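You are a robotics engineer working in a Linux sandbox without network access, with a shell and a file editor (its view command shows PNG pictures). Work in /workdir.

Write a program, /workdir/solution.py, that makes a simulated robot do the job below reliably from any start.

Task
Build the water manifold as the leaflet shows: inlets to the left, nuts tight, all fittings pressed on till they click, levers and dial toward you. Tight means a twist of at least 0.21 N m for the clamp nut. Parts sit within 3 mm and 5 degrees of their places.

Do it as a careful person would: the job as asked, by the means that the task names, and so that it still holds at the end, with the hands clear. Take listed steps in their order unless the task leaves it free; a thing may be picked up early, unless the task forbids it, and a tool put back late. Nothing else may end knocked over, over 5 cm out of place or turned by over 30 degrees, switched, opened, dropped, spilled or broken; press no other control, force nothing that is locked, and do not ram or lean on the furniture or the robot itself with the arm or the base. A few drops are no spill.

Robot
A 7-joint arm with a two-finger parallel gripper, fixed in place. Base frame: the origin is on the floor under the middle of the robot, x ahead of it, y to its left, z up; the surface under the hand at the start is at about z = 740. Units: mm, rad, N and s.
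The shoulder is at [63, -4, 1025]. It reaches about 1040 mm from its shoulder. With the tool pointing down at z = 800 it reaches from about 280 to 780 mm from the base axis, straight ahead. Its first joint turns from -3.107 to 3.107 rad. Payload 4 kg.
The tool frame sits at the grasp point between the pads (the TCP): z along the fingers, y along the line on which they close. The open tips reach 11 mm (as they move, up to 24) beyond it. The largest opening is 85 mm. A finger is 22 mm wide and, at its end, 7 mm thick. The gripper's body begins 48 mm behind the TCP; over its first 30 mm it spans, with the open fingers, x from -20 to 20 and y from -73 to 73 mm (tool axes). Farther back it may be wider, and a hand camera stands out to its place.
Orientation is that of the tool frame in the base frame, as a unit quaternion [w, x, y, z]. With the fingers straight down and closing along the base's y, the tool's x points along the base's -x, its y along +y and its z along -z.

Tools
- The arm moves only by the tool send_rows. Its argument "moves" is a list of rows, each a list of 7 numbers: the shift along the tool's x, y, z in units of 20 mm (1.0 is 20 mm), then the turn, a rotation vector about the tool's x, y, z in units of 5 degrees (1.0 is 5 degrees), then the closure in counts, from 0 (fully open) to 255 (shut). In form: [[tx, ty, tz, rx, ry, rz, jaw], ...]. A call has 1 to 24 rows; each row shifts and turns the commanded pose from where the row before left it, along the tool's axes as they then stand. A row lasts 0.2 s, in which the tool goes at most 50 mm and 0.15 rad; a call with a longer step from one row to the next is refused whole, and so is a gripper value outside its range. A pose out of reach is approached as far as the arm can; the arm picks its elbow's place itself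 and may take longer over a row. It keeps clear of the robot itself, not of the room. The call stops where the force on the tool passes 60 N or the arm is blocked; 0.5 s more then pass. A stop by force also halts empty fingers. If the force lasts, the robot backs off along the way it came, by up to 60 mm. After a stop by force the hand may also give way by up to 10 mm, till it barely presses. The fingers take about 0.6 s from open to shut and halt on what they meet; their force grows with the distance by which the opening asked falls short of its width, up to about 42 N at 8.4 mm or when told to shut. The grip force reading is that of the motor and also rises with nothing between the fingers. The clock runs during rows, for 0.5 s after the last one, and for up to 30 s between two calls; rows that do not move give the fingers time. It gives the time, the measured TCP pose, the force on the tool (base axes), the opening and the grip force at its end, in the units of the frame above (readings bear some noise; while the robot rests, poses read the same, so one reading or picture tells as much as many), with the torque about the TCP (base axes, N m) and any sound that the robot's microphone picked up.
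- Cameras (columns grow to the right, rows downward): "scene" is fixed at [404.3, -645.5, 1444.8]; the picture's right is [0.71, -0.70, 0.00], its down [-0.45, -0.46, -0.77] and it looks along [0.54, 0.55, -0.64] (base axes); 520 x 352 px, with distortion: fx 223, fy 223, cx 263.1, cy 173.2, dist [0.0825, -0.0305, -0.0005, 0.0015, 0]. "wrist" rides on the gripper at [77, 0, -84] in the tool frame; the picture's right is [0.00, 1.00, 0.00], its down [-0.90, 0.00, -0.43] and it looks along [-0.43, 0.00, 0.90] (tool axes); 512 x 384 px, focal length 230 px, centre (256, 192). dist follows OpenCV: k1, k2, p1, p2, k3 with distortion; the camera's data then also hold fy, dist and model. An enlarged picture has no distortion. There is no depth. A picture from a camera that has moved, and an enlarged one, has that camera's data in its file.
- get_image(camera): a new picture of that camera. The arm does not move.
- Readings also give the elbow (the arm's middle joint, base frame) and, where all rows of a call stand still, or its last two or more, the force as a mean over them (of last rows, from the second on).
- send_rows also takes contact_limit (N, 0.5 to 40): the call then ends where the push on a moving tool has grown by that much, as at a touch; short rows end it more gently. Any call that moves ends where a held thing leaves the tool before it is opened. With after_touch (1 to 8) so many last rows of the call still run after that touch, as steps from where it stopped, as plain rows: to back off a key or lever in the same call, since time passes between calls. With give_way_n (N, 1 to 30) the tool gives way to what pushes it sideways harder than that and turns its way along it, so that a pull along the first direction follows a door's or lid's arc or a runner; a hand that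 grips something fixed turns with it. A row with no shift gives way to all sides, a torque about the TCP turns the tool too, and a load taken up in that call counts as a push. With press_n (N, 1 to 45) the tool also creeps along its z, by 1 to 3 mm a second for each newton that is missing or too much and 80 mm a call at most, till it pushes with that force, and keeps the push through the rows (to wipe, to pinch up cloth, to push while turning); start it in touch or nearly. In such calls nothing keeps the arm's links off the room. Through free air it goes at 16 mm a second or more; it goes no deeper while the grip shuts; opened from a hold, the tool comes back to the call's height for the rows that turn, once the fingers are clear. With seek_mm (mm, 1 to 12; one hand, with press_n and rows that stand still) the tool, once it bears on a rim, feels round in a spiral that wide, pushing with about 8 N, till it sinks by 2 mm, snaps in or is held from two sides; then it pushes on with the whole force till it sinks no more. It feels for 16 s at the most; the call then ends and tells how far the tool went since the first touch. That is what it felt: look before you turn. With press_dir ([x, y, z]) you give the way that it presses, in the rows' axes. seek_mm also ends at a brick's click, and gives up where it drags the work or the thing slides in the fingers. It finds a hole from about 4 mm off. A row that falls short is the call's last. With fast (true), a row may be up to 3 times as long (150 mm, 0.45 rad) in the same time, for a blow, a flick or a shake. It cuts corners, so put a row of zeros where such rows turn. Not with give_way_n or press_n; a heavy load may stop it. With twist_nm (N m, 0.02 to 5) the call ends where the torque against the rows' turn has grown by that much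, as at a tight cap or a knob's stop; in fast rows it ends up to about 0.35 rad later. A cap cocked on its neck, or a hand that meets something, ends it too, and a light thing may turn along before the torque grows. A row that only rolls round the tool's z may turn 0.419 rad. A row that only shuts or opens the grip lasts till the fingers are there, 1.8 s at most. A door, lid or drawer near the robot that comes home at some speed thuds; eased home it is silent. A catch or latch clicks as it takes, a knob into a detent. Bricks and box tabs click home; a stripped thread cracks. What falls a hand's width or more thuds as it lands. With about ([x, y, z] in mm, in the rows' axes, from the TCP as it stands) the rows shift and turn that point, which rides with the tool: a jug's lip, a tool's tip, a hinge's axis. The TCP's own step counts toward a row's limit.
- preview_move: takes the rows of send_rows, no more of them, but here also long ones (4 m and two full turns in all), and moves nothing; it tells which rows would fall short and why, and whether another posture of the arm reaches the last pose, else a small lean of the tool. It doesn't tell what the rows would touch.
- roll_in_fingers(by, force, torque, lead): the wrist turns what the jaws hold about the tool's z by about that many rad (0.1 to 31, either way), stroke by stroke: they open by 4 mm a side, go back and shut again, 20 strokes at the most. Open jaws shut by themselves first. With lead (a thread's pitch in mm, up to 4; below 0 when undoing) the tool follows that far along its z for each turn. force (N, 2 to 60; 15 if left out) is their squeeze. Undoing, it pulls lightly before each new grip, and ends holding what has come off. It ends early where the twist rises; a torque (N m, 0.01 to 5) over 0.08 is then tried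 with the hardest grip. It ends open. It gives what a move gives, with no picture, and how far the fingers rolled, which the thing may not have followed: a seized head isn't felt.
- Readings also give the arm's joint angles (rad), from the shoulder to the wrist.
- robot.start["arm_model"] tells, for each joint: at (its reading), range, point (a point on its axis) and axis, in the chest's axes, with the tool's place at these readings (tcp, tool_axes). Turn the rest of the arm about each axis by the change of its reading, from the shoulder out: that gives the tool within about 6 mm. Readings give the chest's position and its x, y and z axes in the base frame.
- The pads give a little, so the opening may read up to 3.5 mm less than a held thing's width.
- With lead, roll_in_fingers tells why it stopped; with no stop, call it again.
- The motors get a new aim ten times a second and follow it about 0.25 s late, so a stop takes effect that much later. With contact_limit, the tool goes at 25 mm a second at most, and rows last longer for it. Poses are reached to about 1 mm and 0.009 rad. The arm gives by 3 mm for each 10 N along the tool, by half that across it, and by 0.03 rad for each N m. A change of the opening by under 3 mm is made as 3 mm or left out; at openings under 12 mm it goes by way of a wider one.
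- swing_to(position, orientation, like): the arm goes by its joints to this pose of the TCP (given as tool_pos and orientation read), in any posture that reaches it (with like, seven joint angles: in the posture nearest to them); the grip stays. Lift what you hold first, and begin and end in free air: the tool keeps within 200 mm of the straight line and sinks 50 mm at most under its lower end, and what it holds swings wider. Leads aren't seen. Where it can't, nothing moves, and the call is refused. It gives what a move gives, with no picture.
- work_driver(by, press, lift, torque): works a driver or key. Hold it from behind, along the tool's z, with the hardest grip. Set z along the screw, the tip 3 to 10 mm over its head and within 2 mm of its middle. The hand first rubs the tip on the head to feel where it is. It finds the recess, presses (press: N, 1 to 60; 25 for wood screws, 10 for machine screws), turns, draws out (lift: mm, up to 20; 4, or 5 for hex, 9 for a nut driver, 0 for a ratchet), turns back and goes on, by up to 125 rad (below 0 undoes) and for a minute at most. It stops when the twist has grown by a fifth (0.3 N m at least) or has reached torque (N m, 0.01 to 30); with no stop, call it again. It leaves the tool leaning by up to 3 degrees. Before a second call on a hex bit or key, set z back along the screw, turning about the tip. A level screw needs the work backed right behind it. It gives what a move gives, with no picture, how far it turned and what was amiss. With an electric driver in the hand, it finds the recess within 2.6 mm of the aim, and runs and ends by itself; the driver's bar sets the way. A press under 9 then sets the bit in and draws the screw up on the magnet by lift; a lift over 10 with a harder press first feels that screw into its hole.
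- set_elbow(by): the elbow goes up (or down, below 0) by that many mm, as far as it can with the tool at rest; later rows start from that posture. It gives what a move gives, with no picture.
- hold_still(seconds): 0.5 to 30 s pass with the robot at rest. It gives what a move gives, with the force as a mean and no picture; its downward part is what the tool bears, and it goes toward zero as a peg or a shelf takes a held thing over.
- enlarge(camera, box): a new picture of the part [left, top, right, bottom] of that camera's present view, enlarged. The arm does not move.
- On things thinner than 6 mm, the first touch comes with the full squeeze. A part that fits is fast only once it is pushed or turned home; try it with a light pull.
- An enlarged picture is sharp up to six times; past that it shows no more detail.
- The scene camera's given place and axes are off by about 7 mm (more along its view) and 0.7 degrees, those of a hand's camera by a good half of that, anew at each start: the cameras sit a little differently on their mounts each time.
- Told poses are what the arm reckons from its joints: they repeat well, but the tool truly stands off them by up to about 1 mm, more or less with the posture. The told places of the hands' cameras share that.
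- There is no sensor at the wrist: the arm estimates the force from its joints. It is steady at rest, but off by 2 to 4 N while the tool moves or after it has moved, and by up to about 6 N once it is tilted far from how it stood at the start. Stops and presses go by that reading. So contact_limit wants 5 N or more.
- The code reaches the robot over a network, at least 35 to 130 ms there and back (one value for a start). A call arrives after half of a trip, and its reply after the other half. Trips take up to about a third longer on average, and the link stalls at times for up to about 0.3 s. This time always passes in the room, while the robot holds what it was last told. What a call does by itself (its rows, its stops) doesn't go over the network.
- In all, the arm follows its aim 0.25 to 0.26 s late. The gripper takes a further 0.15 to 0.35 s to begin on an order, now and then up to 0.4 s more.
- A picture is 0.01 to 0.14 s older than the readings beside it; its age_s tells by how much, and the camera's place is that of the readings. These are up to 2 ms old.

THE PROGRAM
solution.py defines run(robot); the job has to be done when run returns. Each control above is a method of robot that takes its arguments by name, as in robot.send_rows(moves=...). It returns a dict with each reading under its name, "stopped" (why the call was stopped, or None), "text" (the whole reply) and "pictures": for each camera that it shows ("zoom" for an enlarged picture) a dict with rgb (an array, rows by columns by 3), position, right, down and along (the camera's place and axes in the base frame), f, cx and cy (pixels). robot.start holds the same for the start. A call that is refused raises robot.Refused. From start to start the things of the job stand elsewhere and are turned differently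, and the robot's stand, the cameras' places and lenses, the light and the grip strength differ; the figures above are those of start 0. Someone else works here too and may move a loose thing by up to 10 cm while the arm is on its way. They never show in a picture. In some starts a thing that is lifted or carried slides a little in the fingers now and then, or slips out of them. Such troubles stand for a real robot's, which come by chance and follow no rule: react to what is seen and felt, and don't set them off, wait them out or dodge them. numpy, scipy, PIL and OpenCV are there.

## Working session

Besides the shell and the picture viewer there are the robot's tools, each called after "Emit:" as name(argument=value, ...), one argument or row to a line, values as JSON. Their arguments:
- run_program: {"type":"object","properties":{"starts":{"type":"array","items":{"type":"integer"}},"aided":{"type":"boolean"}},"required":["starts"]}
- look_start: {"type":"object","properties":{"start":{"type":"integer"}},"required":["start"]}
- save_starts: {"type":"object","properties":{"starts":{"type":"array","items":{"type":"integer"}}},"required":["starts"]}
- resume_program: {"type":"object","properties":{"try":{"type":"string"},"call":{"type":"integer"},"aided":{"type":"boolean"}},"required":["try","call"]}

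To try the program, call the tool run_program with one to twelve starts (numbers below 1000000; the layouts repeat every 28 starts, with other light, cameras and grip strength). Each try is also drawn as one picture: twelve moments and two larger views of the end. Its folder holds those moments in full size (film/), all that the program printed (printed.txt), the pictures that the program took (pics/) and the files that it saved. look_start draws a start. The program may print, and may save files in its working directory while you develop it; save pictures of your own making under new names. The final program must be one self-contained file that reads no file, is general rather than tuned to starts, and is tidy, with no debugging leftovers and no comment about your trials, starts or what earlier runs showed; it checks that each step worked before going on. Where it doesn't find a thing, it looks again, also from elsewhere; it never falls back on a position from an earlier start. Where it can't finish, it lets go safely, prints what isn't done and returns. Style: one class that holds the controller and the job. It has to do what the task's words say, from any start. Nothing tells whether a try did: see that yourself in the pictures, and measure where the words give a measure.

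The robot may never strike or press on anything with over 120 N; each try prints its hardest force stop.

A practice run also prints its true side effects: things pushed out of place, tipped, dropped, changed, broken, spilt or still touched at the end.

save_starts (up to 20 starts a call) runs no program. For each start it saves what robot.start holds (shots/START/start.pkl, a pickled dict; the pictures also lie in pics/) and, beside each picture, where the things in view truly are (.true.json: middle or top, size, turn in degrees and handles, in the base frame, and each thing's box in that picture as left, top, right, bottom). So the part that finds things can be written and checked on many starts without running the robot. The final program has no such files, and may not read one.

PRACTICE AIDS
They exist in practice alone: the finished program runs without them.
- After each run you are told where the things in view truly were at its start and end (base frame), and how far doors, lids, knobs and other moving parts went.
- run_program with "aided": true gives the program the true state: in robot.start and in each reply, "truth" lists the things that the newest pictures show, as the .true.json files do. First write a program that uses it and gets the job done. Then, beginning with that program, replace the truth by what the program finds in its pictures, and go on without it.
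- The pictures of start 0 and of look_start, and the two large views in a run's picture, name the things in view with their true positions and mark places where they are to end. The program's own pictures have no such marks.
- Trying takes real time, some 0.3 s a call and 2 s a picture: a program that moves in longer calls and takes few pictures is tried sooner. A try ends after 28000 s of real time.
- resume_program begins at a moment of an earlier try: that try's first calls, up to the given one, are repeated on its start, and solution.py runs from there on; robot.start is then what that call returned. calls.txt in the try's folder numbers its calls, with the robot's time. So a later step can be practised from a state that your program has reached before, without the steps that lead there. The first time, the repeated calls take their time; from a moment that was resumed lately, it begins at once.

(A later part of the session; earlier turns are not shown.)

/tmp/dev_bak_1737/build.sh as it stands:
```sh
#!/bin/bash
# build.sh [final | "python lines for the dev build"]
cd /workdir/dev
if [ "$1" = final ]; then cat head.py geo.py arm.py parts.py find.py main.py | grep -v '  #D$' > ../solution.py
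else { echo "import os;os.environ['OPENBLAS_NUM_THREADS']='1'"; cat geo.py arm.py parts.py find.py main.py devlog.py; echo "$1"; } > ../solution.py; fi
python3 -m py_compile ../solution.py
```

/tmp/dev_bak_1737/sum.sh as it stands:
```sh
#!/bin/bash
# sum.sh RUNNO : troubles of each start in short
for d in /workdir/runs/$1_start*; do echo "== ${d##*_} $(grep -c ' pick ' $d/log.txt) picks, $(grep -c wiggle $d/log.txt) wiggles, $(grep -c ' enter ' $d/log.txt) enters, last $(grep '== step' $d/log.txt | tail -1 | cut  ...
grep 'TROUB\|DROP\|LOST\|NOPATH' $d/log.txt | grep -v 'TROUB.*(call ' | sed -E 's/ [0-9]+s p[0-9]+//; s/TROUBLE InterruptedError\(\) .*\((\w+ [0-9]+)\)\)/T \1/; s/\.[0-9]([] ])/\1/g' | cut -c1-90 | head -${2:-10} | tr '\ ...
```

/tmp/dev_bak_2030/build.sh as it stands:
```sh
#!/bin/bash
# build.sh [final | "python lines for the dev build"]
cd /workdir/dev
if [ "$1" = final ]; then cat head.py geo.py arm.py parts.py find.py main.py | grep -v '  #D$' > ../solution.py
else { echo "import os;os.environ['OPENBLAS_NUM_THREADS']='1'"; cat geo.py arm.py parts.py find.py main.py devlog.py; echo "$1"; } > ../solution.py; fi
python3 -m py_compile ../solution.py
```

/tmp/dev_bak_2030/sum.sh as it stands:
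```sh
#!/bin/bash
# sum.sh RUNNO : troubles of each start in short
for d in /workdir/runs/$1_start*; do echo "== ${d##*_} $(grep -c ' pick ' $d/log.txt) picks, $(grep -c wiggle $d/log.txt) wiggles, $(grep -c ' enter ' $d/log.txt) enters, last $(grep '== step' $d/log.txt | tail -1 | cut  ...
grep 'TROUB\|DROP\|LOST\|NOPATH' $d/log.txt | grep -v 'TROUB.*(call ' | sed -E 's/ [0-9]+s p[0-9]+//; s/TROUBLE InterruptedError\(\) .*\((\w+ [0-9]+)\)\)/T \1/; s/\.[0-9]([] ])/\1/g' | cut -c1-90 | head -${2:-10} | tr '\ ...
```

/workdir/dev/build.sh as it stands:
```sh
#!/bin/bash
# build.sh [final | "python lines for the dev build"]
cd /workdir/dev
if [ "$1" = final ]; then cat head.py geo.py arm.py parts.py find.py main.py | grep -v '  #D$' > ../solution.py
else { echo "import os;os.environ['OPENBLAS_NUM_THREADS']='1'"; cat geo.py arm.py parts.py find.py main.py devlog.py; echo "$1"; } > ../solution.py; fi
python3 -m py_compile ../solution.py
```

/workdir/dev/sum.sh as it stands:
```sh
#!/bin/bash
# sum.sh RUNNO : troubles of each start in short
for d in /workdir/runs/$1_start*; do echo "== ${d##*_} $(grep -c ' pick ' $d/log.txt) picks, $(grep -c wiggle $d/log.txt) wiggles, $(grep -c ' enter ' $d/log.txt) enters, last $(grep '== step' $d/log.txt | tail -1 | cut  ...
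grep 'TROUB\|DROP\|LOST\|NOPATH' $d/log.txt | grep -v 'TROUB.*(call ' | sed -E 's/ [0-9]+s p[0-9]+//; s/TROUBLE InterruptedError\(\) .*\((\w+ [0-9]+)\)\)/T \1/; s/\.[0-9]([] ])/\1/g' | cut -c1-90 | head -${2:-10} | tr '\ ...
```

Emit:
run_program(
  starts=[111,112,113,114,115,116,117,118,119,120,121,122],
)

```text
start 111: the program ran to its end; ended at 1958 s after 1171 calls; force stops 0; side effects: none; picture: runs/047_start111/film.png
truly, at the start (base frame, mm): red manifold bar middle [619.0, 22.0, 762.0], turned -89.0 degrees; blue manifold bar middle [568.0, 3.0, 762.0], turned -90.0 degrees; clamp strap middle [667.0, 316.0, 745.0], turned -88.0 degrees; clamp strap middle [590.0, -282.0, 745.0], turned 97.0 degrees; red push-fit valve middle [400.0, 523.0, 751.0], turned 105.0 degrees; red push-fit valve middle [515.0, 312.0, 751.0], turned 4.0 degrees; white stop cap middle [709.0, 408.0, 753.0], turned 1.0 degrees; red push-fit valve middle [591.0, 259.0, 751.0], turned -119.0 degrees; red push-fit valve middle [506.0, 401.0, 751.0], turned -47.0 degrees; white stop cap middle [370.0, 262.0, 753.0], turned -80.0 degrees; blue push-fit valve middle [363.0, 89.0, 751.0], turned 16.0 degrees; blue push-fit valve middle [384.0, -417.0, 751.0], turned 135.0 degrees; blue push-fit valve middle [608.0, -446.0, 751.0], turned -66.0 degrees; pressure gauge middle [576.0, -537.0, 751.0], turned -15.0 degrees; blue push-fit valve middle [361.0, -232.0, 751.0], turned -1.0 degrees; blue push-fit valve middle [484.0, -498.0, 751.0], turned 34.0 degrees
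truly, at the end (base frame, mm): red manifold bar middle [501.0, 14.0, 786.0], turned -90.0 degrees; blue manifold bar middle [419.0, 13.0, 786.0], turned -90.0 degrees; clamp strap middle [460.0, -149.0, 795.0], turned 180.0 degrees; clamp strap middle [460.0, 150.0, 795.0], turned 0.0 degrees; red push-fit valve middle [494.0, -65.0, 822.0], turned -89.0 degrees; red push-fit valve middle [494.0, 111.0, 822.0], turned -90.0 degrees; white stop cap middle [501.0, -109.0, 806.0], turned 59.0 degrees; red push-fit valve middle [494.0, 67.0, 822.0], turned -90.0 degrees; red push-fit valve middle [494.0, -21.0, 822.0], turned -89.0 degrees; white stop cap middle [501.0, 23.0, 806.0], turned -18.0 degrees; blue push-fit valve middle [413.0, -65.0, 822.0], turned -90.0 degrees; blue push-fit valve middle [413.0, 66.0, 822.0], turned -90.0 degrees; blue push-fit valve middle [413.0, 22.0, 822.0], turned -90.0 degrees; pressure gauge middle [420.0, -22.0, 827.0], turned -90.0 degrees; blue push-fit valve middle [413.0, 110.0, 822.0], turned -89.0 degrees; blue push-fit valve middle [413.0, -109.0, 822.0], turned -90.0 degrees
troubles 2 calls 1171 t 1958 cpu 77 wall 1630

start 112: the program ran to its end; ended at 2204 s after 1131 calls; force stops 0; side effects: none; picture: runs/047_start112/film.png
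truly, at the start (base frame, mm): red manifold bar middle [625.0, 53.0, 762.0], turned -90.0 degrees; blue manifold bar middle [568.0, 53.0, 762.0], turned -90.0 degrees; clamp strap middle [578.0, 359.0, 745.0], turned -48.0 degrees; clamp strap middle [577.0, -201.0, 745.0], turned -177.0 degrees; red push-fit valve middle [453.0, 433.0, 751.0], turned -12.0 degrees; red push-fit valve middle [683.0, 542.0, 751.0], turned -56.0 degrees; white stop cap middle [321.0, 275.0, 753.0], turned -38.0 degrees; red push-fit valve middle [712.0, 467.0, 751.0], turned 0.0 degrees; red push-fit valve middle [675.0, 138.0, 751.0], turned -178.0 degrees; white stop cap middle [320.0, 154.0, 753.0], turned -30.0 degrees; blue push-fit valve middle [457.0, -201.0, 751.0], turned 180.0 degrees; blue push-fit valve middle [693.0, -18.0, 751.0], turned -100.0 degrees; blue push-fit valve middle [364.0, -73.0, 751.0], turned -8.0 degrees; pressure gauge middle [371.0, -135.0, 751.0], turned 8.0 degrees; blue push-fit valve middle [477.0, -382.0, 751.0], turned -92.0 degrees; blue push-fit valve middle [448.0, -139.0, 753.0], turned -98.0 degrees
truly, at the end (base frame, mm): red manifold bar middle [501.0, 62.0, 786.0], turned -90.0 degrees; blue manifold bar middle [420.0, 64.0, 786.0], turned -90.0 degrees; clamp strap middle [461.0, -101.0, 795.0], turned 0.0 degrees; clamp strap middle [461.0, 200.0, 795.0], turned -180.0 degrees; red push-fit valve middle [494.0, 115.0, 822.0], turned -90.0 degrees; red push-fit valve middle [494.0, -17.0, 822.0], turned -90.0 degrees; white stop cap middle [501.0, -61.0, 806.0], turned 22.0 degrees; red push-fit valve middle [494.0, 27.0, 822.0], turned -90.0 degrees; red push-fit valve middle [494.0, 159.0, 822.0], turned -90.0 degrees; white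 stop cap middle [501.0, 71.0, 806.0], turned 31.0 degrees; blue push-fit valve middle [414.0, 73.0, 822.0], turned -89.0 degrees; blue push-fit valve middle [414.0, 161.0, 823.0], turned -89.0 degrees; blue push-fit valve middle [414.0, -59.0, 822.0], turned -90.0 degrees; pressure gauge middle [420.0, 29.0, 827.0], turned -90.0 degrees; blue push-fit valve middle [414.0, 117.0, 822.0], turned -91.0 degrees; blue push-fit valve middle [414.0, -15.0, 822.0], turned -89.0 degrees
troubles 2 calls 1131 t 2203 cpu 328 wall 2043

start 113: the program ran to its end; ended at 1977 s after 1184 calls; force stops 0; side effects: none; picture: runs/047_start113/film.png
truly, at the start (base frame, mm): red manifold bar middle [675.0, 3.0, 762.0], turned -90.0 degrees; blue manifold bar middle [618.0, 3.0, 762.0], turned -90.0 degrees; clamp strap middle [769.0, 368.0, 745.0], turned -73.0 degrees; clamp strap middle [605.0, -532.0, 745.0], turned -16.0 degrees; red push-fit valve middle [363.0, -84.0, 751.0], turned 21.0 degrees; red push-fit valve middle [568.0, 392.0, 751.0], turned -19.0 degrees; white stop cap middle [674.0, 382.0, 753.0], turned 143.0 degrees; red push-fit valve middle [682.0, 263.0, 751.0], turned 135.0 degrees; red push-fit valve middle [408.0, 321.0, 751.0], turned 141.0 degrees; white stop cap middle [744.0, 87.0, 753.0], turned -93.0 degrees; blue push-fit valve middle [367.0, -237.0, 751.0], turned -165.0 degrees; blue push-fit valve middle [543.0, -346.0, 751.0], turned 58.0 degrees; blue push-fit valve middle [757.0, -275.0, 751.0], turned 158.0 degrees; pressure gauge middle [634.0, -264.0, 751.0], turned 121.0 degrees; blue push-fit valve middle [618.0, -373.0, 751.0], turned -178.0 degrees; blue push-fit valve middle [608.0, -447.0, 751.0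], turned 64.0 degrees
truly, at the end (base frame, mm): red manifold bar middle [551.0, 13.0, 786.0], turned -90.0 degrees; blue manifold bar middle [470.0, 14.0, 786.0], turned -90.0 degrees; clamp strap middle [510.0, -150.0, 795.0], turned -180.0 degrees; clamp strap middle [511.0, 150.0, 795.0], turned 0.0 degrees; red push-fit valve middle [544.0, 110.0, 822.0], turned -89.0 degrees; red push-fit valve middle [544.0, -22.0, 822.0], turned -90.0 degrees; white stop cap middle [551.0, -110.0, 806.0], turned -155.0 degrees; red push-fit valve middle [544.0, -66.0, 822.0], turned -90.0 degrees; red push-fit valve middle [544.0, 66.0, 822.0], turned -89.0 degrees; white stop cap middle [551.0, 22.0, 806.0], turned -30.0 degrees; blue push-fit valve middle [463.0, 111.0, 822.0], turned -89.0 degrees; blue push-fit valve middle [464.0, 23.0, 822.0], turned -89.0 degrees; blue push-fit valve middle [464.0, -65.0, 822.0], turned -90.0 degrees; pressure gauge middle [470.0, -21.0, 827.0], turned -89.0 degrees; blue push-fit valve middle [464.0, 67.0, 822.0], turned -90.0 degrees; blue push-fit valve middle [464.0, -109.0, 822.0], turned -90.0 degrees
troubles 3 calls 1184 t 1977 cpu 75 wall 1690

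start 114: the program ran to its end; ended at 1997 s after 1116 calls; force stops 0; side effects: none; picture: runs/047_start114/film.png
truly, at the start (base frame, mm): red manifold bar middle [678.0, 126.0, 762.0], turned -90.0 degrees; blue manifold bar middle [622.0, 113.0, 762.0], turned -88.0 degrees; clamp strap middle [700.0, 498.0, 745.0], turned -71.0 degrees; clamp strap middle [711.0, -150.0, 745.0], turned 54.0 degrees; red push-fit valve middle [451.0, 590.0, 751.0], turned 77.0 degrees; red push-fit valve middle [632.0, 659.0, 751.0], turned 94.0 degrees; white stop cap middle [586.0, 356.0, 753.0], turned 126.0 degrees; red push-fit valve middle [429.0, 460.0, 751.0], turned 84.0 degrees; red push-fit valve middle [749.0, 283.0, 751.0], turned 3.0 degrees; white stop cap middle [390.0, 135.0, 753.0], turned 89.0 degrees; blue push-fit valve middle [492.0, -214.0, 751.0], turned -72.0 degrees; blue push-fit valve middle [608.0, -253.0, 751.0], turned 115.0 degrees; blue push-fit valve middle [383.0, 50.0, 751.0], turned 140.0 degrees; pressure gauge middle [389.0, -127.0, 751.0], turned -11.0 degrees; blue push-fit valve middle [472.0, -310.0, 751.0], turned -58.0 degrees; blue push-fit valve middle [379.0, -317.0, 751.0], turned 164.0 degrees
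truly, at the end (base frame, mm): red manifold bar middle [551.0, 112.0, 786.0], turned -90.0 degrees; blue manifold bar middle [470.0, 113.0, 786.0], turned -90.0 degrees; clamp strap middle [511.0, -51.0, 795.0], turned 180.0 degrees; clamp strap middle [511.0, 250.0, 795.0], turned 0.0 degrees; red push-fit valve middle [544.0, 77.0, 822.0], turned -89.0 degrees; red push-fit valve middle [544.0, 33.0, 822.0], turned -90.0 degrees; white stop cap middle [551.0, -11.0, 806.0], turned -176.0 degrees; red push-fit valve middle [544.0, 165.0, 822.0], turned -89.0 degrees; red push-fit valve middle [544.0, 209.0, 822.0], turned -89.0 degrees; white stop cap middle [551.0, 121.0, 806.0], turned 151.0 degrees; blue push-fit valve middle [464.0, 166.0, 822.0], turned -90.0 degrees; blue push-fit valve middle [463.0, -10.0, 822.0], turned -90.0 degrees; blue push-fit valve middle [463.0, 34.0, 822.0], turned -90.0 degrees; pressure gauge middle [470.0, 78.0, 827.0], turned -91.0 degrees; blue push-fit valve middle [463.0, 122.0, 822.0], turned -91.0 degrees; blue push-fit valve middle [464.0, 210.0, 822.0], turned -89.0 degrees
troubles 0 calls 1116 t 1997 cpu 149 wall 1812

start 115: the program ran to its end; ended at 1926 s after 1113 calls; force stops 0; side effects: none; picture: runs/047_start115/film.png
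truly, at the start (base frame, mm): red manifold bar middle [625.0, -47.0, 762.0], turned -90.0 degrees; blue manifold bar middle [560.0, -16.0, 762.0], turned 94.0 degrees; clamp strap middle [649.0, 316.0, 745.0], turned -75.0 degrees; clamp strap middle [466.0, -529.0, 745.0], turned -69.0 degrees; red push-fit valve middle [581.0, 442.0, 751.0], turned -115.0 degrees; red push-fit valve middle [445.0, 359.0, 751.0], turned -126.0 degrees; white stop cap middle [552.0, 294.0, 753.0], turned -161.0 degrees; red push-fit valve middle [471.0, 270.0, 751.0], turned 10.0 degrees; red push-fit valve middle [434.0, 184.0, 751.0], turned 12.0 degrees; white stop cap middle [336.0, 43.0, 753.0], turned 40.0 degrees; blue push-fit valve middle [359.0, -22.0, 751.0], turned 1.0 degrees; blue push-fit valve middle [413.0, -322.0, 751.0], turned 25.0 degrees; blue push-fit valve middle [336.0, -392.0, 751.0], turned 9.0 degrees; pressure gauge middle [345.0, -497.0, 751.0], turned 128.0 degrees; blue push-fit valve middle [316.0, -279.0, 751.0], turned 106.0 degrees; blue push-fit valve middle [677.0, 24.0, 751.0], turned 95.0 degrees
truly, at the end (base frame, mm): red manifold bar middle [501.0, -38.0, 786.0], turned -90.0 degrees; blue manifold bar middle [420.0, -36.0, 786.0], turned -90.0 degrees; clamp strap middle [461.0, 99.0, 795.0], turned 0.0 degrees; clamp strap middle [460.0, -200.0, 795.0], turned 0.0 degrees; red push-fit valve middle [494.0, -117.0, 822.0], turned -89.0 degrees; red push-fit valve middle [494.0, -73.0, 822.0], turned -91.0 degrees; white stop cap middle [501.0, -161.0, 806.0], turned 107.0 degrees; red push-fit valve middle [494.0, 59.0, 822.0], turned -91.0 degrees; red push-fit valve middle [494.0, 15.0, 822.0], turned -89.0 degrees; white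 stop cap middle [501.0, -29.0, 806.0], turned -19.0 degrees; blue push-fit valve middle [414.0, 61.0, 822.0], turned -89.0 degrees; blue push-fit valve middle [414.0, 17.0, 822.0], turned -90.0 degrees; blue push-fit valve middle [414.0, -115.0, 823.0], turned -90.0 degrees; pressure gauge middle [420.0, -71.0, 827.0], turned -90.0 degrees; blue push-fit valve middle [414.0, -27.0, 822.0], turned -89.0 degrees; blue push-fit valve middle [414.0, -159.0, 822.0], turned -89.0 degrees
troubles 0 calls 1113 t 1925 cpu 139 wall 1710

start 116: the program ran to its end; ended at 2054 s after 1193 calls; force stops 0; side effects: none; picture: runs/047_start116/film.png
truly, at the start (base frame, mm): red manifold bar middle [487.0, 466.0, 762.0], turned -46.0 degrees; blue manifold bar middle [464.0, 413.0, 762.0], turned -46.0 degrees; clamp strap middle [275.0, 672.0, 745.0], turned -173.0 degrees; clamp strap middle [779.0, 306.0, 745.0], turned -76.0 degrees; red push-fit valve middle [218.0, 318.0, 751.0], turned -6.0 degrees; red push-fit valve middle [125.0, 484.0, 751.0], turned 85.0 degrees; white stop cap middle [199.0, 747.0, 753.0], turned -20.0 degrees; red push-fit valve middle [8.0, 535.0, 751.0], turned 3.0 degrees; red push-fit valve middle [105.0, 594.0, 751.0], turned 42.0 degrees; white stop cap middle [-44.0, 678.0, 753.0], turned 72.0 degrees; blue push-fit valve middle [629.0, 250.0, 751.0], turned -62.0 degrees; blue push-fit valve middle [582.0, 177.0, 751.0], turned -43.0 degrees; blue push-fit valve middle [511.0, 135.0, 751.0], turned -49.0 degrees; pressure gauge middle [608.0, 410.0, 751.0], turned -64.0 degrees; blue push-fit valve middle [719.0, 164.0, 751.0], turned 131.0 degrees; blue push-fit valve middle [426.0, 168.0, 751.0],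 turned 139.0 degrees
truly, at the end (base frame, mm): red manifold bar middle [380.0, 398.0, 786.0], turned -45.0 degrees; blue manifold bar middle [323.0, 341.0, 786.0], turned -45.0 degrees; clamp strap middle [255.0, 467.0, 795.0], turned -134.0 degrees; clamp strap middle [468.0, 255.0, 795.0], turned 45.0 degrees; red push-fit valve middle [338.0, 432.0, 822.0], turned -47.0 degrees; red push-fit valve middle [401.0, 369.0, 822.0], turned -46.0 degrees; white stop cap middle [467.0, 311.0, 806.0], turned 90.0 degrees; red push-fit valve middle [432.0, 338.0, 822.0], turned -46.0 degrees; red push-fit valve middle [307.0, 463.0, 822.0], turned -46.0 degrees; white stop cap middle [374.0, 405.0, 806.0], turned 178.0 degrees; blue push-fit valve middle [250.0, 405.0, 822.0], turned -46.0 degrees; blue push-fit valve middle [313.0, 343.0, 822.0], turned -45.0 degrees; blue push-fit valve middle [281.0, 374.0, 822.0], turned -45.0 degrees; pressure gauge middle [348.0, 316.0, 827.0], turned -44.0 degrees; blue push-fit valve middle [406.0, 250.0, 822.0], turned -46.0 degrees; blue push-fit valve middle [375.0, 281.0, 822.0], turned -44.0 degrees
troubles 1 calls 1193 t 2054 cpu 98 wall 1768

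start 117: the program ran to its end; ended at 2016 s after 1176 calls; force stops 0; side effects: none; picture: runs/047_start117/film.png
truly, at the start (base frame, mm): red manifold bar middle [624.0, 31.0, 762.0], turned -90.0 degrees; blue manifold bar middle [571.0, 53.0, 762.0], turned -90.0 degrees; clamp strap middle [389.0, 288.0, 745.0], turned -20.0 degrees; clamp strap middle [414.0, -458.0, 745.0], turned 91.0 degrees; red push-fit valve middle [361.0, 102.0, 751.0], turned 166.0 degrees; red push-fit valve middle [548.0, 329.0, 751.0], turned 96.0 degrees; white stop cap middle [402.0, 407.0, 753.0], turned 121.0 degrees; red push-fit valve middle [521.0, 454.0, 751.0], turned 131.0 degrees; red push-fit valve middle [704.0, 381.0, 751.0], turned 3.0 degrees; white stop cap middle [309.0, 176.0, 753.0], turned -66.0 degrees; blue push-fit valve middle [510.0, -219.0, 751.0], turned 154.0 degrees; blue push-fit valve middle [622.0, -192.0, 751.0], turned 66.0 degrees; blue push-fit valve middle [331.0, -110.0, 751.0], turned 135.0 degrees; pressure gauge middle [704.0, -213.0, 751.0], turned -161.0 degrees; blue push-fit valve middle [571.0, -437.0, 751.0], turned 122.0 degrees; blue push-fit valve middle [525.0, -300.0, 751.0], turned 3.0 degrees
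truly, at the end (base frame, mm): red manifold bar middle [500.0, 62.0, 786.0], turned -90.0 degrees; blue manifold bar middle [420.0, 64.0, 786.0], turned -90.0 degrees; clamp strap middle [461.0, 200.0, 795.0], turned 0.0 degrees; clamp strap middle [461.0, -100.0, 795.0], turned 180.0 degrees; red push-fit valve middle [494.0, 116.0, 822.0], turned -90.0 degrees; red push-fit valve middle [493.0, 28.0, 822.0], turned -91.0 degrees; white stop cap middle [500.0, -61.0, 806.0], turned -149.0 degrees; red push-fit valve middle [493.0, -16.0, 822.0], turned -90.0 degrees; red push-fit valve middle [494.0, 159.0, 822.0], turned -89.0 degrees; white stop cap middle [500.0, 71.0, 806.0], turned -4.0 degrees; blue push-fit valve middle [413.0, 161.0, 822.0], turned -88.0 degrees; blue push-fit valve middle [414.0, -15.0, 822.0], turned -90.0 degrees; blue push-fit valve middle [413.0, 73.0, 822.0], turned -90.0 degrees; pressure gauge middle [420.0, 29.0, 827.0], turned -90.0 degrees; blue push-fit valve middle [414.0, -59.0, 822.0], turned -89.0 degrees; blue push-fit valve middle [413.0, 117.0, 822.0], turned -89.0 degrees
troubles 0 calls 1176 t 2016 cpu 119 wall 1759

start 118: the program ran to its end; ended at 2157 s after 1327 calls; force stops 0; side effects: none; picture: runs/047_start118/film.png
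truly, at the start (base frame, mm): red manifold bar middle [475.0, 550.0, 762.0], turned -45.0 degrees; blue manifold bar middle [435.0, 510.0, 762.0], turned -45.0 degrees; clamp strap middle [126.0, 809.0, 745.0], turned 156.0 degrees; clamp strap middle [746.0, 198.0, 745.0], turned -61.0 degrees; red push-fit valve middle [178.0, 602.0, 751.0], turned 93.0 degrees; red push-fit valve middle [221.0, 849.0, 751.0], turned -132.0 degrees; white stop cap middle [428.0, 694.0, 753.0], turned -75.0 degrees; red push-fit valve middle [127.0, 647.0, 751.0], turned -61.0 degrees; red push-fit valve middle [241.0, 409.0, 751.0], turned -5.0 degrees; white stop cap middle [45.0, 656.0, 753.0], turned -10.0 degrees; blue push-fit valve middle [567.0, 110.0, 751.0], turned 91.0 degrees; blue push-fit valve middle [729.0, 367.0, 751.0], turned 131.0 degrees; blue push-fit valve middle [574.0, 254.0, 751.0], turned 112.0 degrees; pressure gauge middle [401.0, 200.0, 751.0], turned -155.0 degrees; blue push-fit valve middle [476.0, 128.0, 751.0], turned -96.0 degrees; blue push-fit valve middle [496.0, 646.0, 751.0], turned 65.0 degrees
truly, at the end (base frame, mm): red manifold bar middle [380.0, 469.0, 786.0], turned -45.0 degrees; blue manifold bar middle [322.0, 413.0, 786.0], turned -45.0 degrees; clamp strap middle [467.0, 326.0, 795.0], turned 45.0 degrees; clamp strap middle [255.0, 538.0, 795.0], turned 45.0 degrees; red push-fit valve middle [401.0, 440.0, 822.0], turned -44.0 degrees; red push-fit valve middle [432.0, 409.0, 822.0], turned -46.0 degrees; white stop cap middle [467.0, 382.0, 806.0], turned 88.0 degrees; red push-fit valve middle [307.0, 533.0, 822.0], turned -46.0 degrees; red push-fit valve middle [338.0, 502.0, 822.0], turned -46.0 degrees; white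 stop cap middle [374.0, 475.0, 806.0], turned 92.0 degrees; blue push-fit valve middle [249.0, 477.0, 822.0], turned -46.0 degrees; blue push-fit valve middle [405.0, 321.0, 822.0], turned -46.0 degrees; blue push-fit valve middle [311.0, 414.0, 822.0], turned -45.0 degrees; pressure gauge middle [347.0, 388.0, 827.0], turned -45.0 degrees; blue push-fit valve middle [374.0, 352.0, 822.0], turned -45.0 degrees; blue push-fit valve middle [280.0, 446.0, 822.0], turned -45.0 degrees
troubles 3 calls 1327 t 2156 cpu 105 wall 1864

start 119: the program ran to its end; ended at 2188 s after 1237 calls; force stops 0; side effects: none; picture: runs/047_start119/film.png
truly, at the start (base frame, mm): red manifold bar middle [663.0, -300.0, 762.0], turned 84.0 degrees; blue manifold bar middle [581.0, 82.0, 762.0], turned -89.0 degrees; clamp strap middle [617.0, 419.0, 745.0], turned 9.0 degrees; clamp strap middle [567.0, -204.0, 745.0], turned -79.0 degrees; red push-fit valve middle [353.0, 183.0, 751.0], turned -55.0 degrees; red push-fit valve middle [382.0, 517.0, 751.0], turned 114.0 degrees; white stop cap middle [322.0, 399.0, 753.0], turned 42.0 degrees; red push-fit valve middle [419.0, 401.0, 751.0], turned 78.0 degrees; red push-fit valve middle [748.0, 490.0, 751.0], turned 20.0 degrees; white stop cap middle [671.0, 273.0, 753.0], turned -159.0 degrees; blue push-fit valve middle [364.0, 6.0, 753.0], turned -163.0 degrees; blue push-fit valve middle [347.0, -297.0, 751.0], turned -137.0 degrees; blue push-fit valve middle [486.0, -271.0, 751.0], turned 144.0 degrees; pressure gauge middle [417.0, -180.0, 751.0], turned -100.0 degrees; blue push-fit valve middle [389.0, -385.0, 751.0], turned 8.0 degrees; blue push-fit valve middle [671.0, 13.0, 751.0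], turned -42.0 degrees
truly, at the end (base frame, mm): red manifold bar middle [500.0, 113.0, 786.0], turned -90.0 degrees; blue manifold bar middle [420.0, 112.0, 786.0], turned -90.0 degrees; clamp strap middle [461.0, -50.0, 795.0], turned 0.0 degrees; clamp strap middle [461.0, 250.0, 795.0], turned 0.0 degrees; red push-fit valve middle [493.0, 209.0, 822.0], turned -89.0 degrees; red push-fit valve middle [494.0, 77.0, 822.0], turned -88.0 degrees; white stop cap middle [500.0, -10.0, 806.0], turned 135.0 degrees; red push-fit valve middle [493.0, 166.0, 822.0], turned -90.0 degrees; red push-fit valve middle [494.0, 34.0, 822.0], turned -90.0 degrees; white stop cap middle [500.0, 122.0, 806.0], turned 176.0 degrees; blue push-fit valve middle [413.0, -11.0, 822.0], turned -90.0 degrees; blue push-fit valve middle [413.0, 121.0, 822.0], turned -91.0 degrees; blue push-fit valve middle [413.0, 165.0, 822.0], turned -90.0 degrees; pressure gauge middle [420.0, 77.0, 827.0], turned -90.0 degrees; blue push-fit valve middle [413.0, 33.0, 822.0], turned -89.0 degrees; blue push-fit valve middle [413.0, 209.0, 822.0], turned -89.0 degrees
troubles 2 calls 1237 t 2187 cpu 121 wall 1916

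start 120: the program ran to its end; ended at 1910 s after 1085 calls; force stops 0; side effects: none; picture: runs/047_start120/film.png
truly, at the start (base frame, mm): red manifold bar middle [644.0, -46.0, 762.0], turned -99.0 degrees; blue manifold bar middle [568.0, -47.0, 762.0], turned -90.0 degrees; clamp strap middle [676.0, 232.0, 745.0], turned 34.0 degrees; clamp strap middle [591.0, -322.0, 745.0], turned -95.0 degrees; red push-fit valve middle [552.0, 230.0, 751.0], turned 142.0 degrees; red push-fit valve middle [601.0, 359.0, 751.0], turned 98.0 degrees; white stop cap middle [435.0, 285.0, 753.0], turned 10.0 degrees; red push-fit valve middle [331.0, 241.0, 751.0], turned -59.0 degrees; red push-fit valve middle [332.0, -33.0, 751.0], turned 80.0 degrees; white stop cap middle [431.0, 173.0, 753.0], turned 90.0 degrees; blue push-fit valve middle [524.0, -264.0, 751.0], turned -10.0 degrees; blue push-fit valve middle [470.0, -442.0, 751.0], turned -12.0 degrees; blue push-fit valve middle [391.0, -374.0, 751.0], turned 65.0 degrees; pressure gauge middle [491.0, -612.0, 751.0], turned 103.0 degrees; blue push-fit valve middle [423.0, -293.0, 751.0], turned -167.0 degrees; blue push-fit valve middle [632.0, -559.0, 751.0], turned -43.0 degrees
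truly, at the end (base frame, mm): red manifold bar middle [501.0, -36.0, 786.0], turned -90.0 degrees; blue manifold bar middle [420.0, -37.0, 786.0], turned -90.0 degrees; clamp strap middle [461.0, -200.0, 795.0], turned 0.0 degrees; clamp strap middle [461.0, 101.0, 795.0], turned 0.0 degrees; red push-fit valve middle [494.0, 17.0, 822.0], turned -91.0 degrees; red push-fit valve middle [494.0, -115.0, 822.0], turned -89.0 degrees; white stop cap middle [501.0, -159.0, 806.0], turned -49.0 degrees; red push-fit valve middle [494.0, -71.0, 822.0], turned -88.0 degrees; red push-fit valve middle [494.0, 61.0, 822.0], turned -90.0 degrees; white stop cap middle [501.0, -27.0, 806.0], turned -61.0 degrees; blue push-fit valve middle [413.0, 60.0, 822.0], turned -89.0 degrees; blue push-fit valve middle [413.0, 16.0, 822.0], turned -89.0 degrees; blue push-fit valve middle [414.0, -28.0, 822.0], turned -89.0 degrees; pressure gauge middle [420.0, -72.0, 827.0], turned -90.0 degrees; blue push-fit valve middle [414.0, -116.0, 822.0], turned -89.0 degrees; blue push-fit valve middle [414.0, -160.0, 822.0], turned -90.0 degrees
troubles 0 calls 1085 t 1909 cpu 89 wall 1666

start 121: the program ran to its end; ended at 2038 s after 1169 calls; force stops 0; side effects: none; picture: runs/047_start121/film.png
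truly, at the start (base frame, mm): red manifold bar middle [577.0, 459.0, 762.0], turned 131.0 degrees; blue manifold bar middle [481.0, 435.0, 762.0], turned -42.0 degrees; clamp strap middle [332.0, 740.0, 745.0], turned -106.0 degrees; clamp strap middle [500.0, 97.0, 745.0], turned -12.0 degrees; red push-fit valve middle [242.0, 342.0, 751.0], turned 66.0 degrees; red push-fit valve middle [209.0, 753.0, 751.0], turned -28.0 degrees; white stop cap middle [228.0, 587.0, 753.0], turned -16.0 degrees; red push-fit valve middle [123.0, 522.0, 751.0], turned -131.0 degrees; red push-fit valve middle [107.0, 408.0, 751.0], turned -160.0 degrees; white stop cap middle [-54.0, 625.0, 753.0], turned 115.0 degrees; blue push-fit valve middle [577.0, -5.0, 751.0], turned -114.0 degrees; blue push-fit valve middle [827.0, 324.0, 751.0], turned -113.0 degrees; blue push-fit valve middle [866.0, 173.0, 751.0], turned 57.0 degrees; pressure gauge middle [588.0, 191.0, 751.0], turned -176.0 degrees; blue push-fit valve middle [346.0, 255.0, 753.0], turned -121.0 degrees; blue push-fit valve middle [677.0, 150.0, 751.0], turned -156.0 degrees
truly, at the end (base frame, mm): red manifold bar middle [381.0, 398.0, 786.0], turned -45.0 degrees; blue manifold bar middle [323.0, 342.0, 786.0], turned -45.0 degrees; clamp strap middle [468.0, 255.0, 795.0], turned -135.0 degrees; clamp strap middle [255.0, 466.0, 795.0], turned 45.0 degrees; red push-fit valve middle [432.0, 338.0, 822.0], turned -45.0 degrees; red push-fit valve middle [401.0, 369.0, 822.0], turned -46.0 degrees; white stop cap middle [374.0, 404.0, 806.0], turned 60.0 degrees; red push-fit valve middle [308.0, 462.0, 822.0], turned -45.0 degrees; red push-fit valve middle [339.0, 431.0, 822.0], turned -45.0 degrees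; white stop cap middle [468.0, 311.0, 806.0], turned -112.0 degrees; blue push-fit valve middle [281.0, 375.0, 822.0], turned -45.0 degrees; blue push-fit valve middle [374.0, 282.0, 822.0], turned -46.0 degrees; blue push-fit valve middle [405.0, 251.0, 822.0], turned -45.0 degrees; pressure gauge middle [348.0, 318.0, 827.0], turned -45.0 degrees; blue push-fit valve middle [312.0, 344.0, 822.0], turned -46.0 degrees; blue push-fit valve middle [250.0, 406.0, 822.0], turned -46.0 degrees
troubles 0 calls 1169 t 2037 cpu 100 wall 1794

start 122: the program ran to its end; ended at 2052 s after 1172 calls; force stops 0; side effects: none; picture: runs/047_start122/film.png
truly, at the start (base frame, mm): red manifold bar middle [578.0, 470.0, 762.0], turned -45.0 degrees; blue manifold bar middle [462.0, 503.0, 762.0], turned -48.0 degrees; clamp strap middle [129.0, 728.0, 745.0], turned 143.0 degrees; clamp strap middle [730.0, -29.0, 745.0], turned 59.0 degrees; red push-fit valve middle [97.0, 528.0, 751.0], turned -174.0 degrees; red push-fit valve middle [255.0, 745.0, 751.0], turned -92.0 degrees; white stop cap middle [50.0, 617.0, 753.0], turned -9.0 degrees; red push-fit valve middle [256.0, 487.0, 751.0], turned 62.0 degrees; red push-fit valve middle [155.0, 807.0, 751.0], turned -99.0 degrees; white stop cap middle [297.0, 689.0, 753.0], turned -138.0 degrees; blue push-fit valve middle [429.0, 229.0, 753.0], turned -119.0 degrees; blue push-fit valve middle [597.0, 76.0, 751.0], turned -44.0 degrees; blue push-fit valve middle [538.0, 161.0, 751.0], turned -20.0 degrees; pressure gauge middle [465.0, 135.0, 751.0], turned 160.0 degrees; blue push-fit valve middle [753.0, 244.0, 751.0], turned -157.0 degrees; blue push-fit valve middle [714.0, 154.0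, 751.0], turned 113.0 degrees
truly, at the end (base frame, mm): red manifold bar middle [451.0, 399.0, 786.0], turned -45.0 degrees; blue manifold bar middle [393.0, 342.0, 786.0], turned -45.0 degrees; clamp strap middle [326.0, 467.0, 795.0], turned 45.0 degrees; clamp strap middle [538.0, 255.0, 795.0], turned 45.0 degrees; red push-fit valve middle [378.0, 463.0, 822.0], turned -46.0 degrees; red push-fit valve middle [471.0, 370.0, 822.0], turned -46.0 degrees; white stop cap middle [444.0, 405.0, 806.0], turned -26.0 degrees; red push-fit valve middle [409.0, 432.0, 822.0], turned -46.0 degrees; red push-fit valve middle [502.0, 339.0, 822.0], turned -46.0 degrees; white stop cap middle [538.0, 312.0, 806.0], turned -151.0 degrees; blue push-fit valve middle [382.0, 344.0, 822.0], turned -46.0 degrees; blue push-fit valve middle [351.0, 375.0, 822.0], turned -45.0 degrees; blue push-fit valve middle [320.0, 406.0, 822.0], turned -43.0 degrees; pressure gauge middle [418.0, 317.0, 827.0], turned -45.0 degrees; blue push-fit valve middle [476.0, 250.0, 822.0], turned -46.0 degrees; blue push-fit valve middle [444.0, 282.0, 822.0], turned -46.0 degrees
troubles 0 calls 1172 t 2052 cpu 149 wall 1875
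```

```bash
cd /workdir; dev/sum.sh 047 6 | cut -c1-330; for d in runs/047_*; do echo "${d##*_} torque stops: $(grep ' roll ' $d/log.txt | grep -c torque) snaps: $(grep -c 'heard: snap' $d/log.txt) other sounds: $(grep -o 'heard: [a-z, ]*' $d/log.txt | grep -v 'heard: snap$' | sort | uniq -c | tr -s ' \n' ' ') nut z: $(grep 'inspect nut' $d/log.txt | sed -E 's/.*\[([^ ]+) ([^ ]+) ([^ ]+) .*\] (.*)/\3(\4)/' | tr '\n' ' ')"; done; grep ' roll ' runs/047_start111/log.txt | cut -c1-200
```

```text
== start111 36 picks, 0 wiggles, 18 enters, last 17 gauge cpu
#108 T pick 1705;#114 LOST strap [589 -280 744] 0.00 True;#442 T put_down 1730;
== start112 34 picks, 3 wiggles, 18 enters, last 17 gauge cpu
#417 DROP red valve [475 354 813];#872 DROP blue valve [532 -225 840];
== start113 36 picks, 0 wiggles, 18 enters, last 17 gauge cpu
#363 DROP red valve [457 352 801];#427 DROP red valve [550 361 829];#600 T pick 1705;#605 LOST cap [742 86 752] 0.00 True;
== start114 33 picks, 0 wiggles, 18 enters, last 17 gauge cpu

== start115 32 picks, 5 wiggles, 18 enters, last 17 gauge cpu

== start116 35 picks, 0 wiggles, 18 enters, last 17 gauge cpu
#838 T put_down 1730;
== start117 36 picks, 2 wiggles, 18 enters, last 17 gauge cpu

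== start118 41 picks, 4 wiggles, 18 enters, last 17 gauge cpu
#550 DROP red valve [219 849 789];#942 LOST blue valve [727 367 750] 0.72 False;#1113 DROP blue valve [605 232 829];#1123 LOST blue valve [591 234 750] 0.54 True;#1135 T put_down 1730;#1149 LOST blue valve [588 237 750] 0.36 True;
== start119 36 picks, 8 wiggles, 20 enters, last 17 gauge cpu
#566 DROP red valve [430 391 855];#1048 T plan 1671;
== start120 33 picks, 1 wiggles, 18 enters, last 17 gauge cpu

== start121 35 picks, 1 wiggles, 19 enters, last 17 gauge cpu

== start122 36 picks, 3 wiggles, 18 enters, last 17 gauge cpu
#163 LOST nut [640 232 748] 0.71 True;
start111 torque stops: 2 snaps: 12 other sounds:  nut z: 1.3(0.82) 1.2(0.82) 
start112 torque stops: 2 snaps: 12 other sounds:  nut z: 1.6(0.72) 0.4(0.74) 
start113 torque stops: 2 snaps: 12 other sounds:  nut z: 1.4(0.80) 1.2(0.80) 
start114 torque stops: 2 snaps: 12 other sounds:  nut z: 2.0(0.77) 2.1(0.81) 
start115 torque stops: 2 snaps: 12 other sounds:  nut z: 1.1(0.81) 0.1(0.80) 
start116 torque stops: 2 snaps: 12 other sounds:  nut z: 1.1(0.77) 3.3(0.82) 
start117 torque stops: 2 snaps: 12 other sounds:  nut z: 1.4(0.74) 0.9(0.76) 
start118 torque stops: 2 snaps: 12 other sounds:  nut z: 1.0(0.74) 0.5(0.77) 
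start119 torque stops: 2 snaps: 12 other sounds:  nut z: 0.7(0.73) 0.6(0.77) 
start120 torque stops: 2 snaps: 12 other sounds:  nut z: 1.5(0.86) 1.0(0.81) 
start121 torque stops: 2 snaps: 12 other sounds:  nut z: 1.8(0.72) 0.0(0.74) 
start122 torque stops: 2 snaps: 12 other sounds:  nut z: 1.7(0.75) 1.6(0.78) 
#206 358s p52 roll 5.84 None 15.88
#207 417s p52 roll 3.74 None 12.57
#208 472s p52 roll 2.74 the twist at the wrist rose to the torque asked for 9.43
#239 577s p58 roll 4.44 None 16.75
#240 637s p58 roll 2.04 None 12.57
#241 691s p58 roll 0.14 the twist at the wrist rose to the torque asked for 8.13
```

View /workdir/runs/047_start115/film.png

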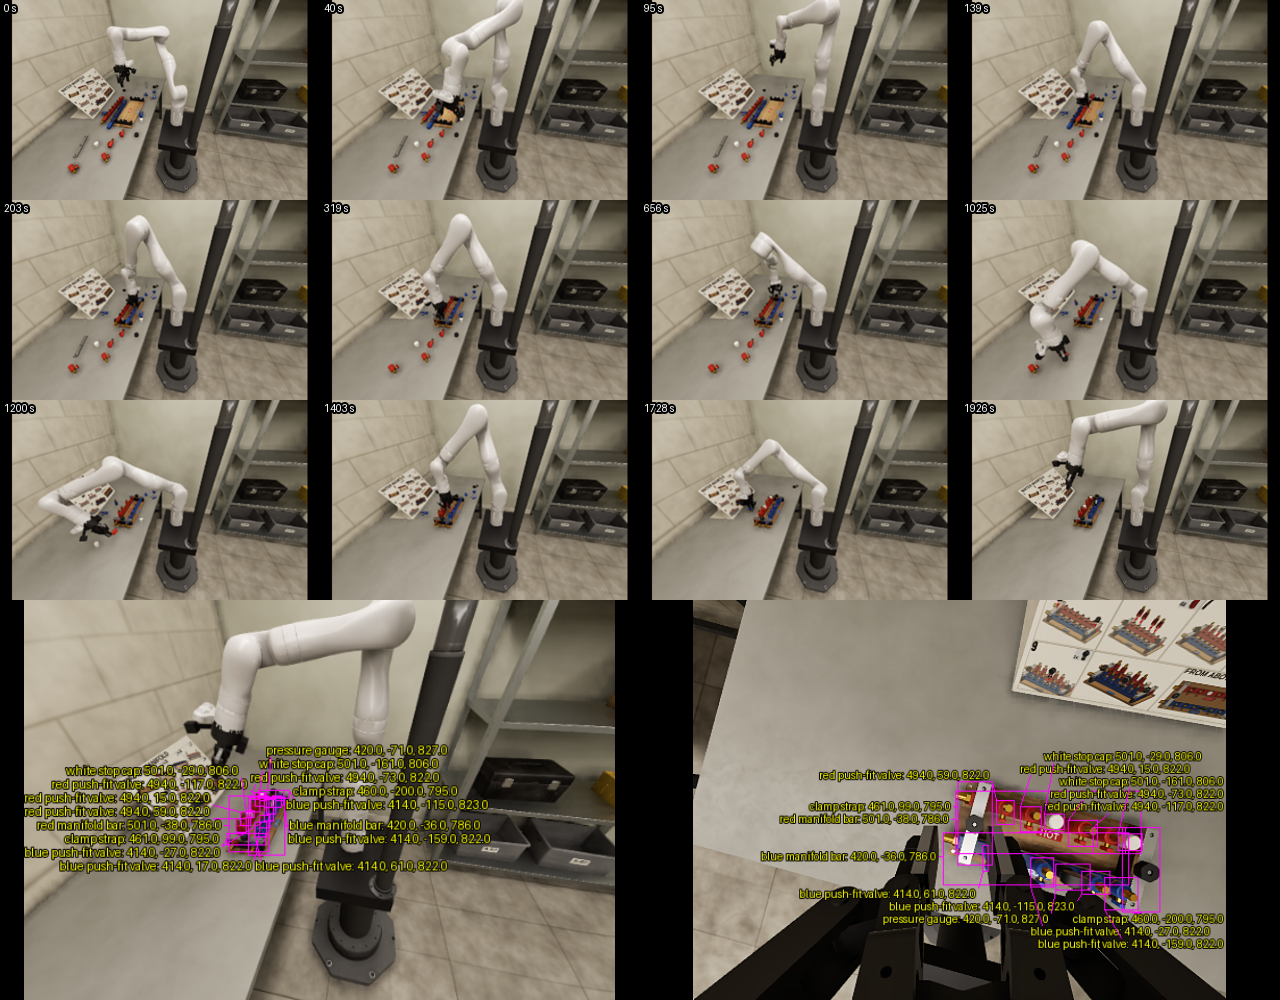

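```bash
cd /workdir && dev/build.sh final && cmp solution.py dev/final_047.py && echo same; wc solution.py; grep -n "DEV\|LOG\|open(" solution.py | head; python3 -m py_compile solution.py && echo compiled; ls
```

```text
same
  1995  12691 105836 solution.py
compiled
__pycache__
dev
pics
runs
shots
solution.py
start0
summ.py
```

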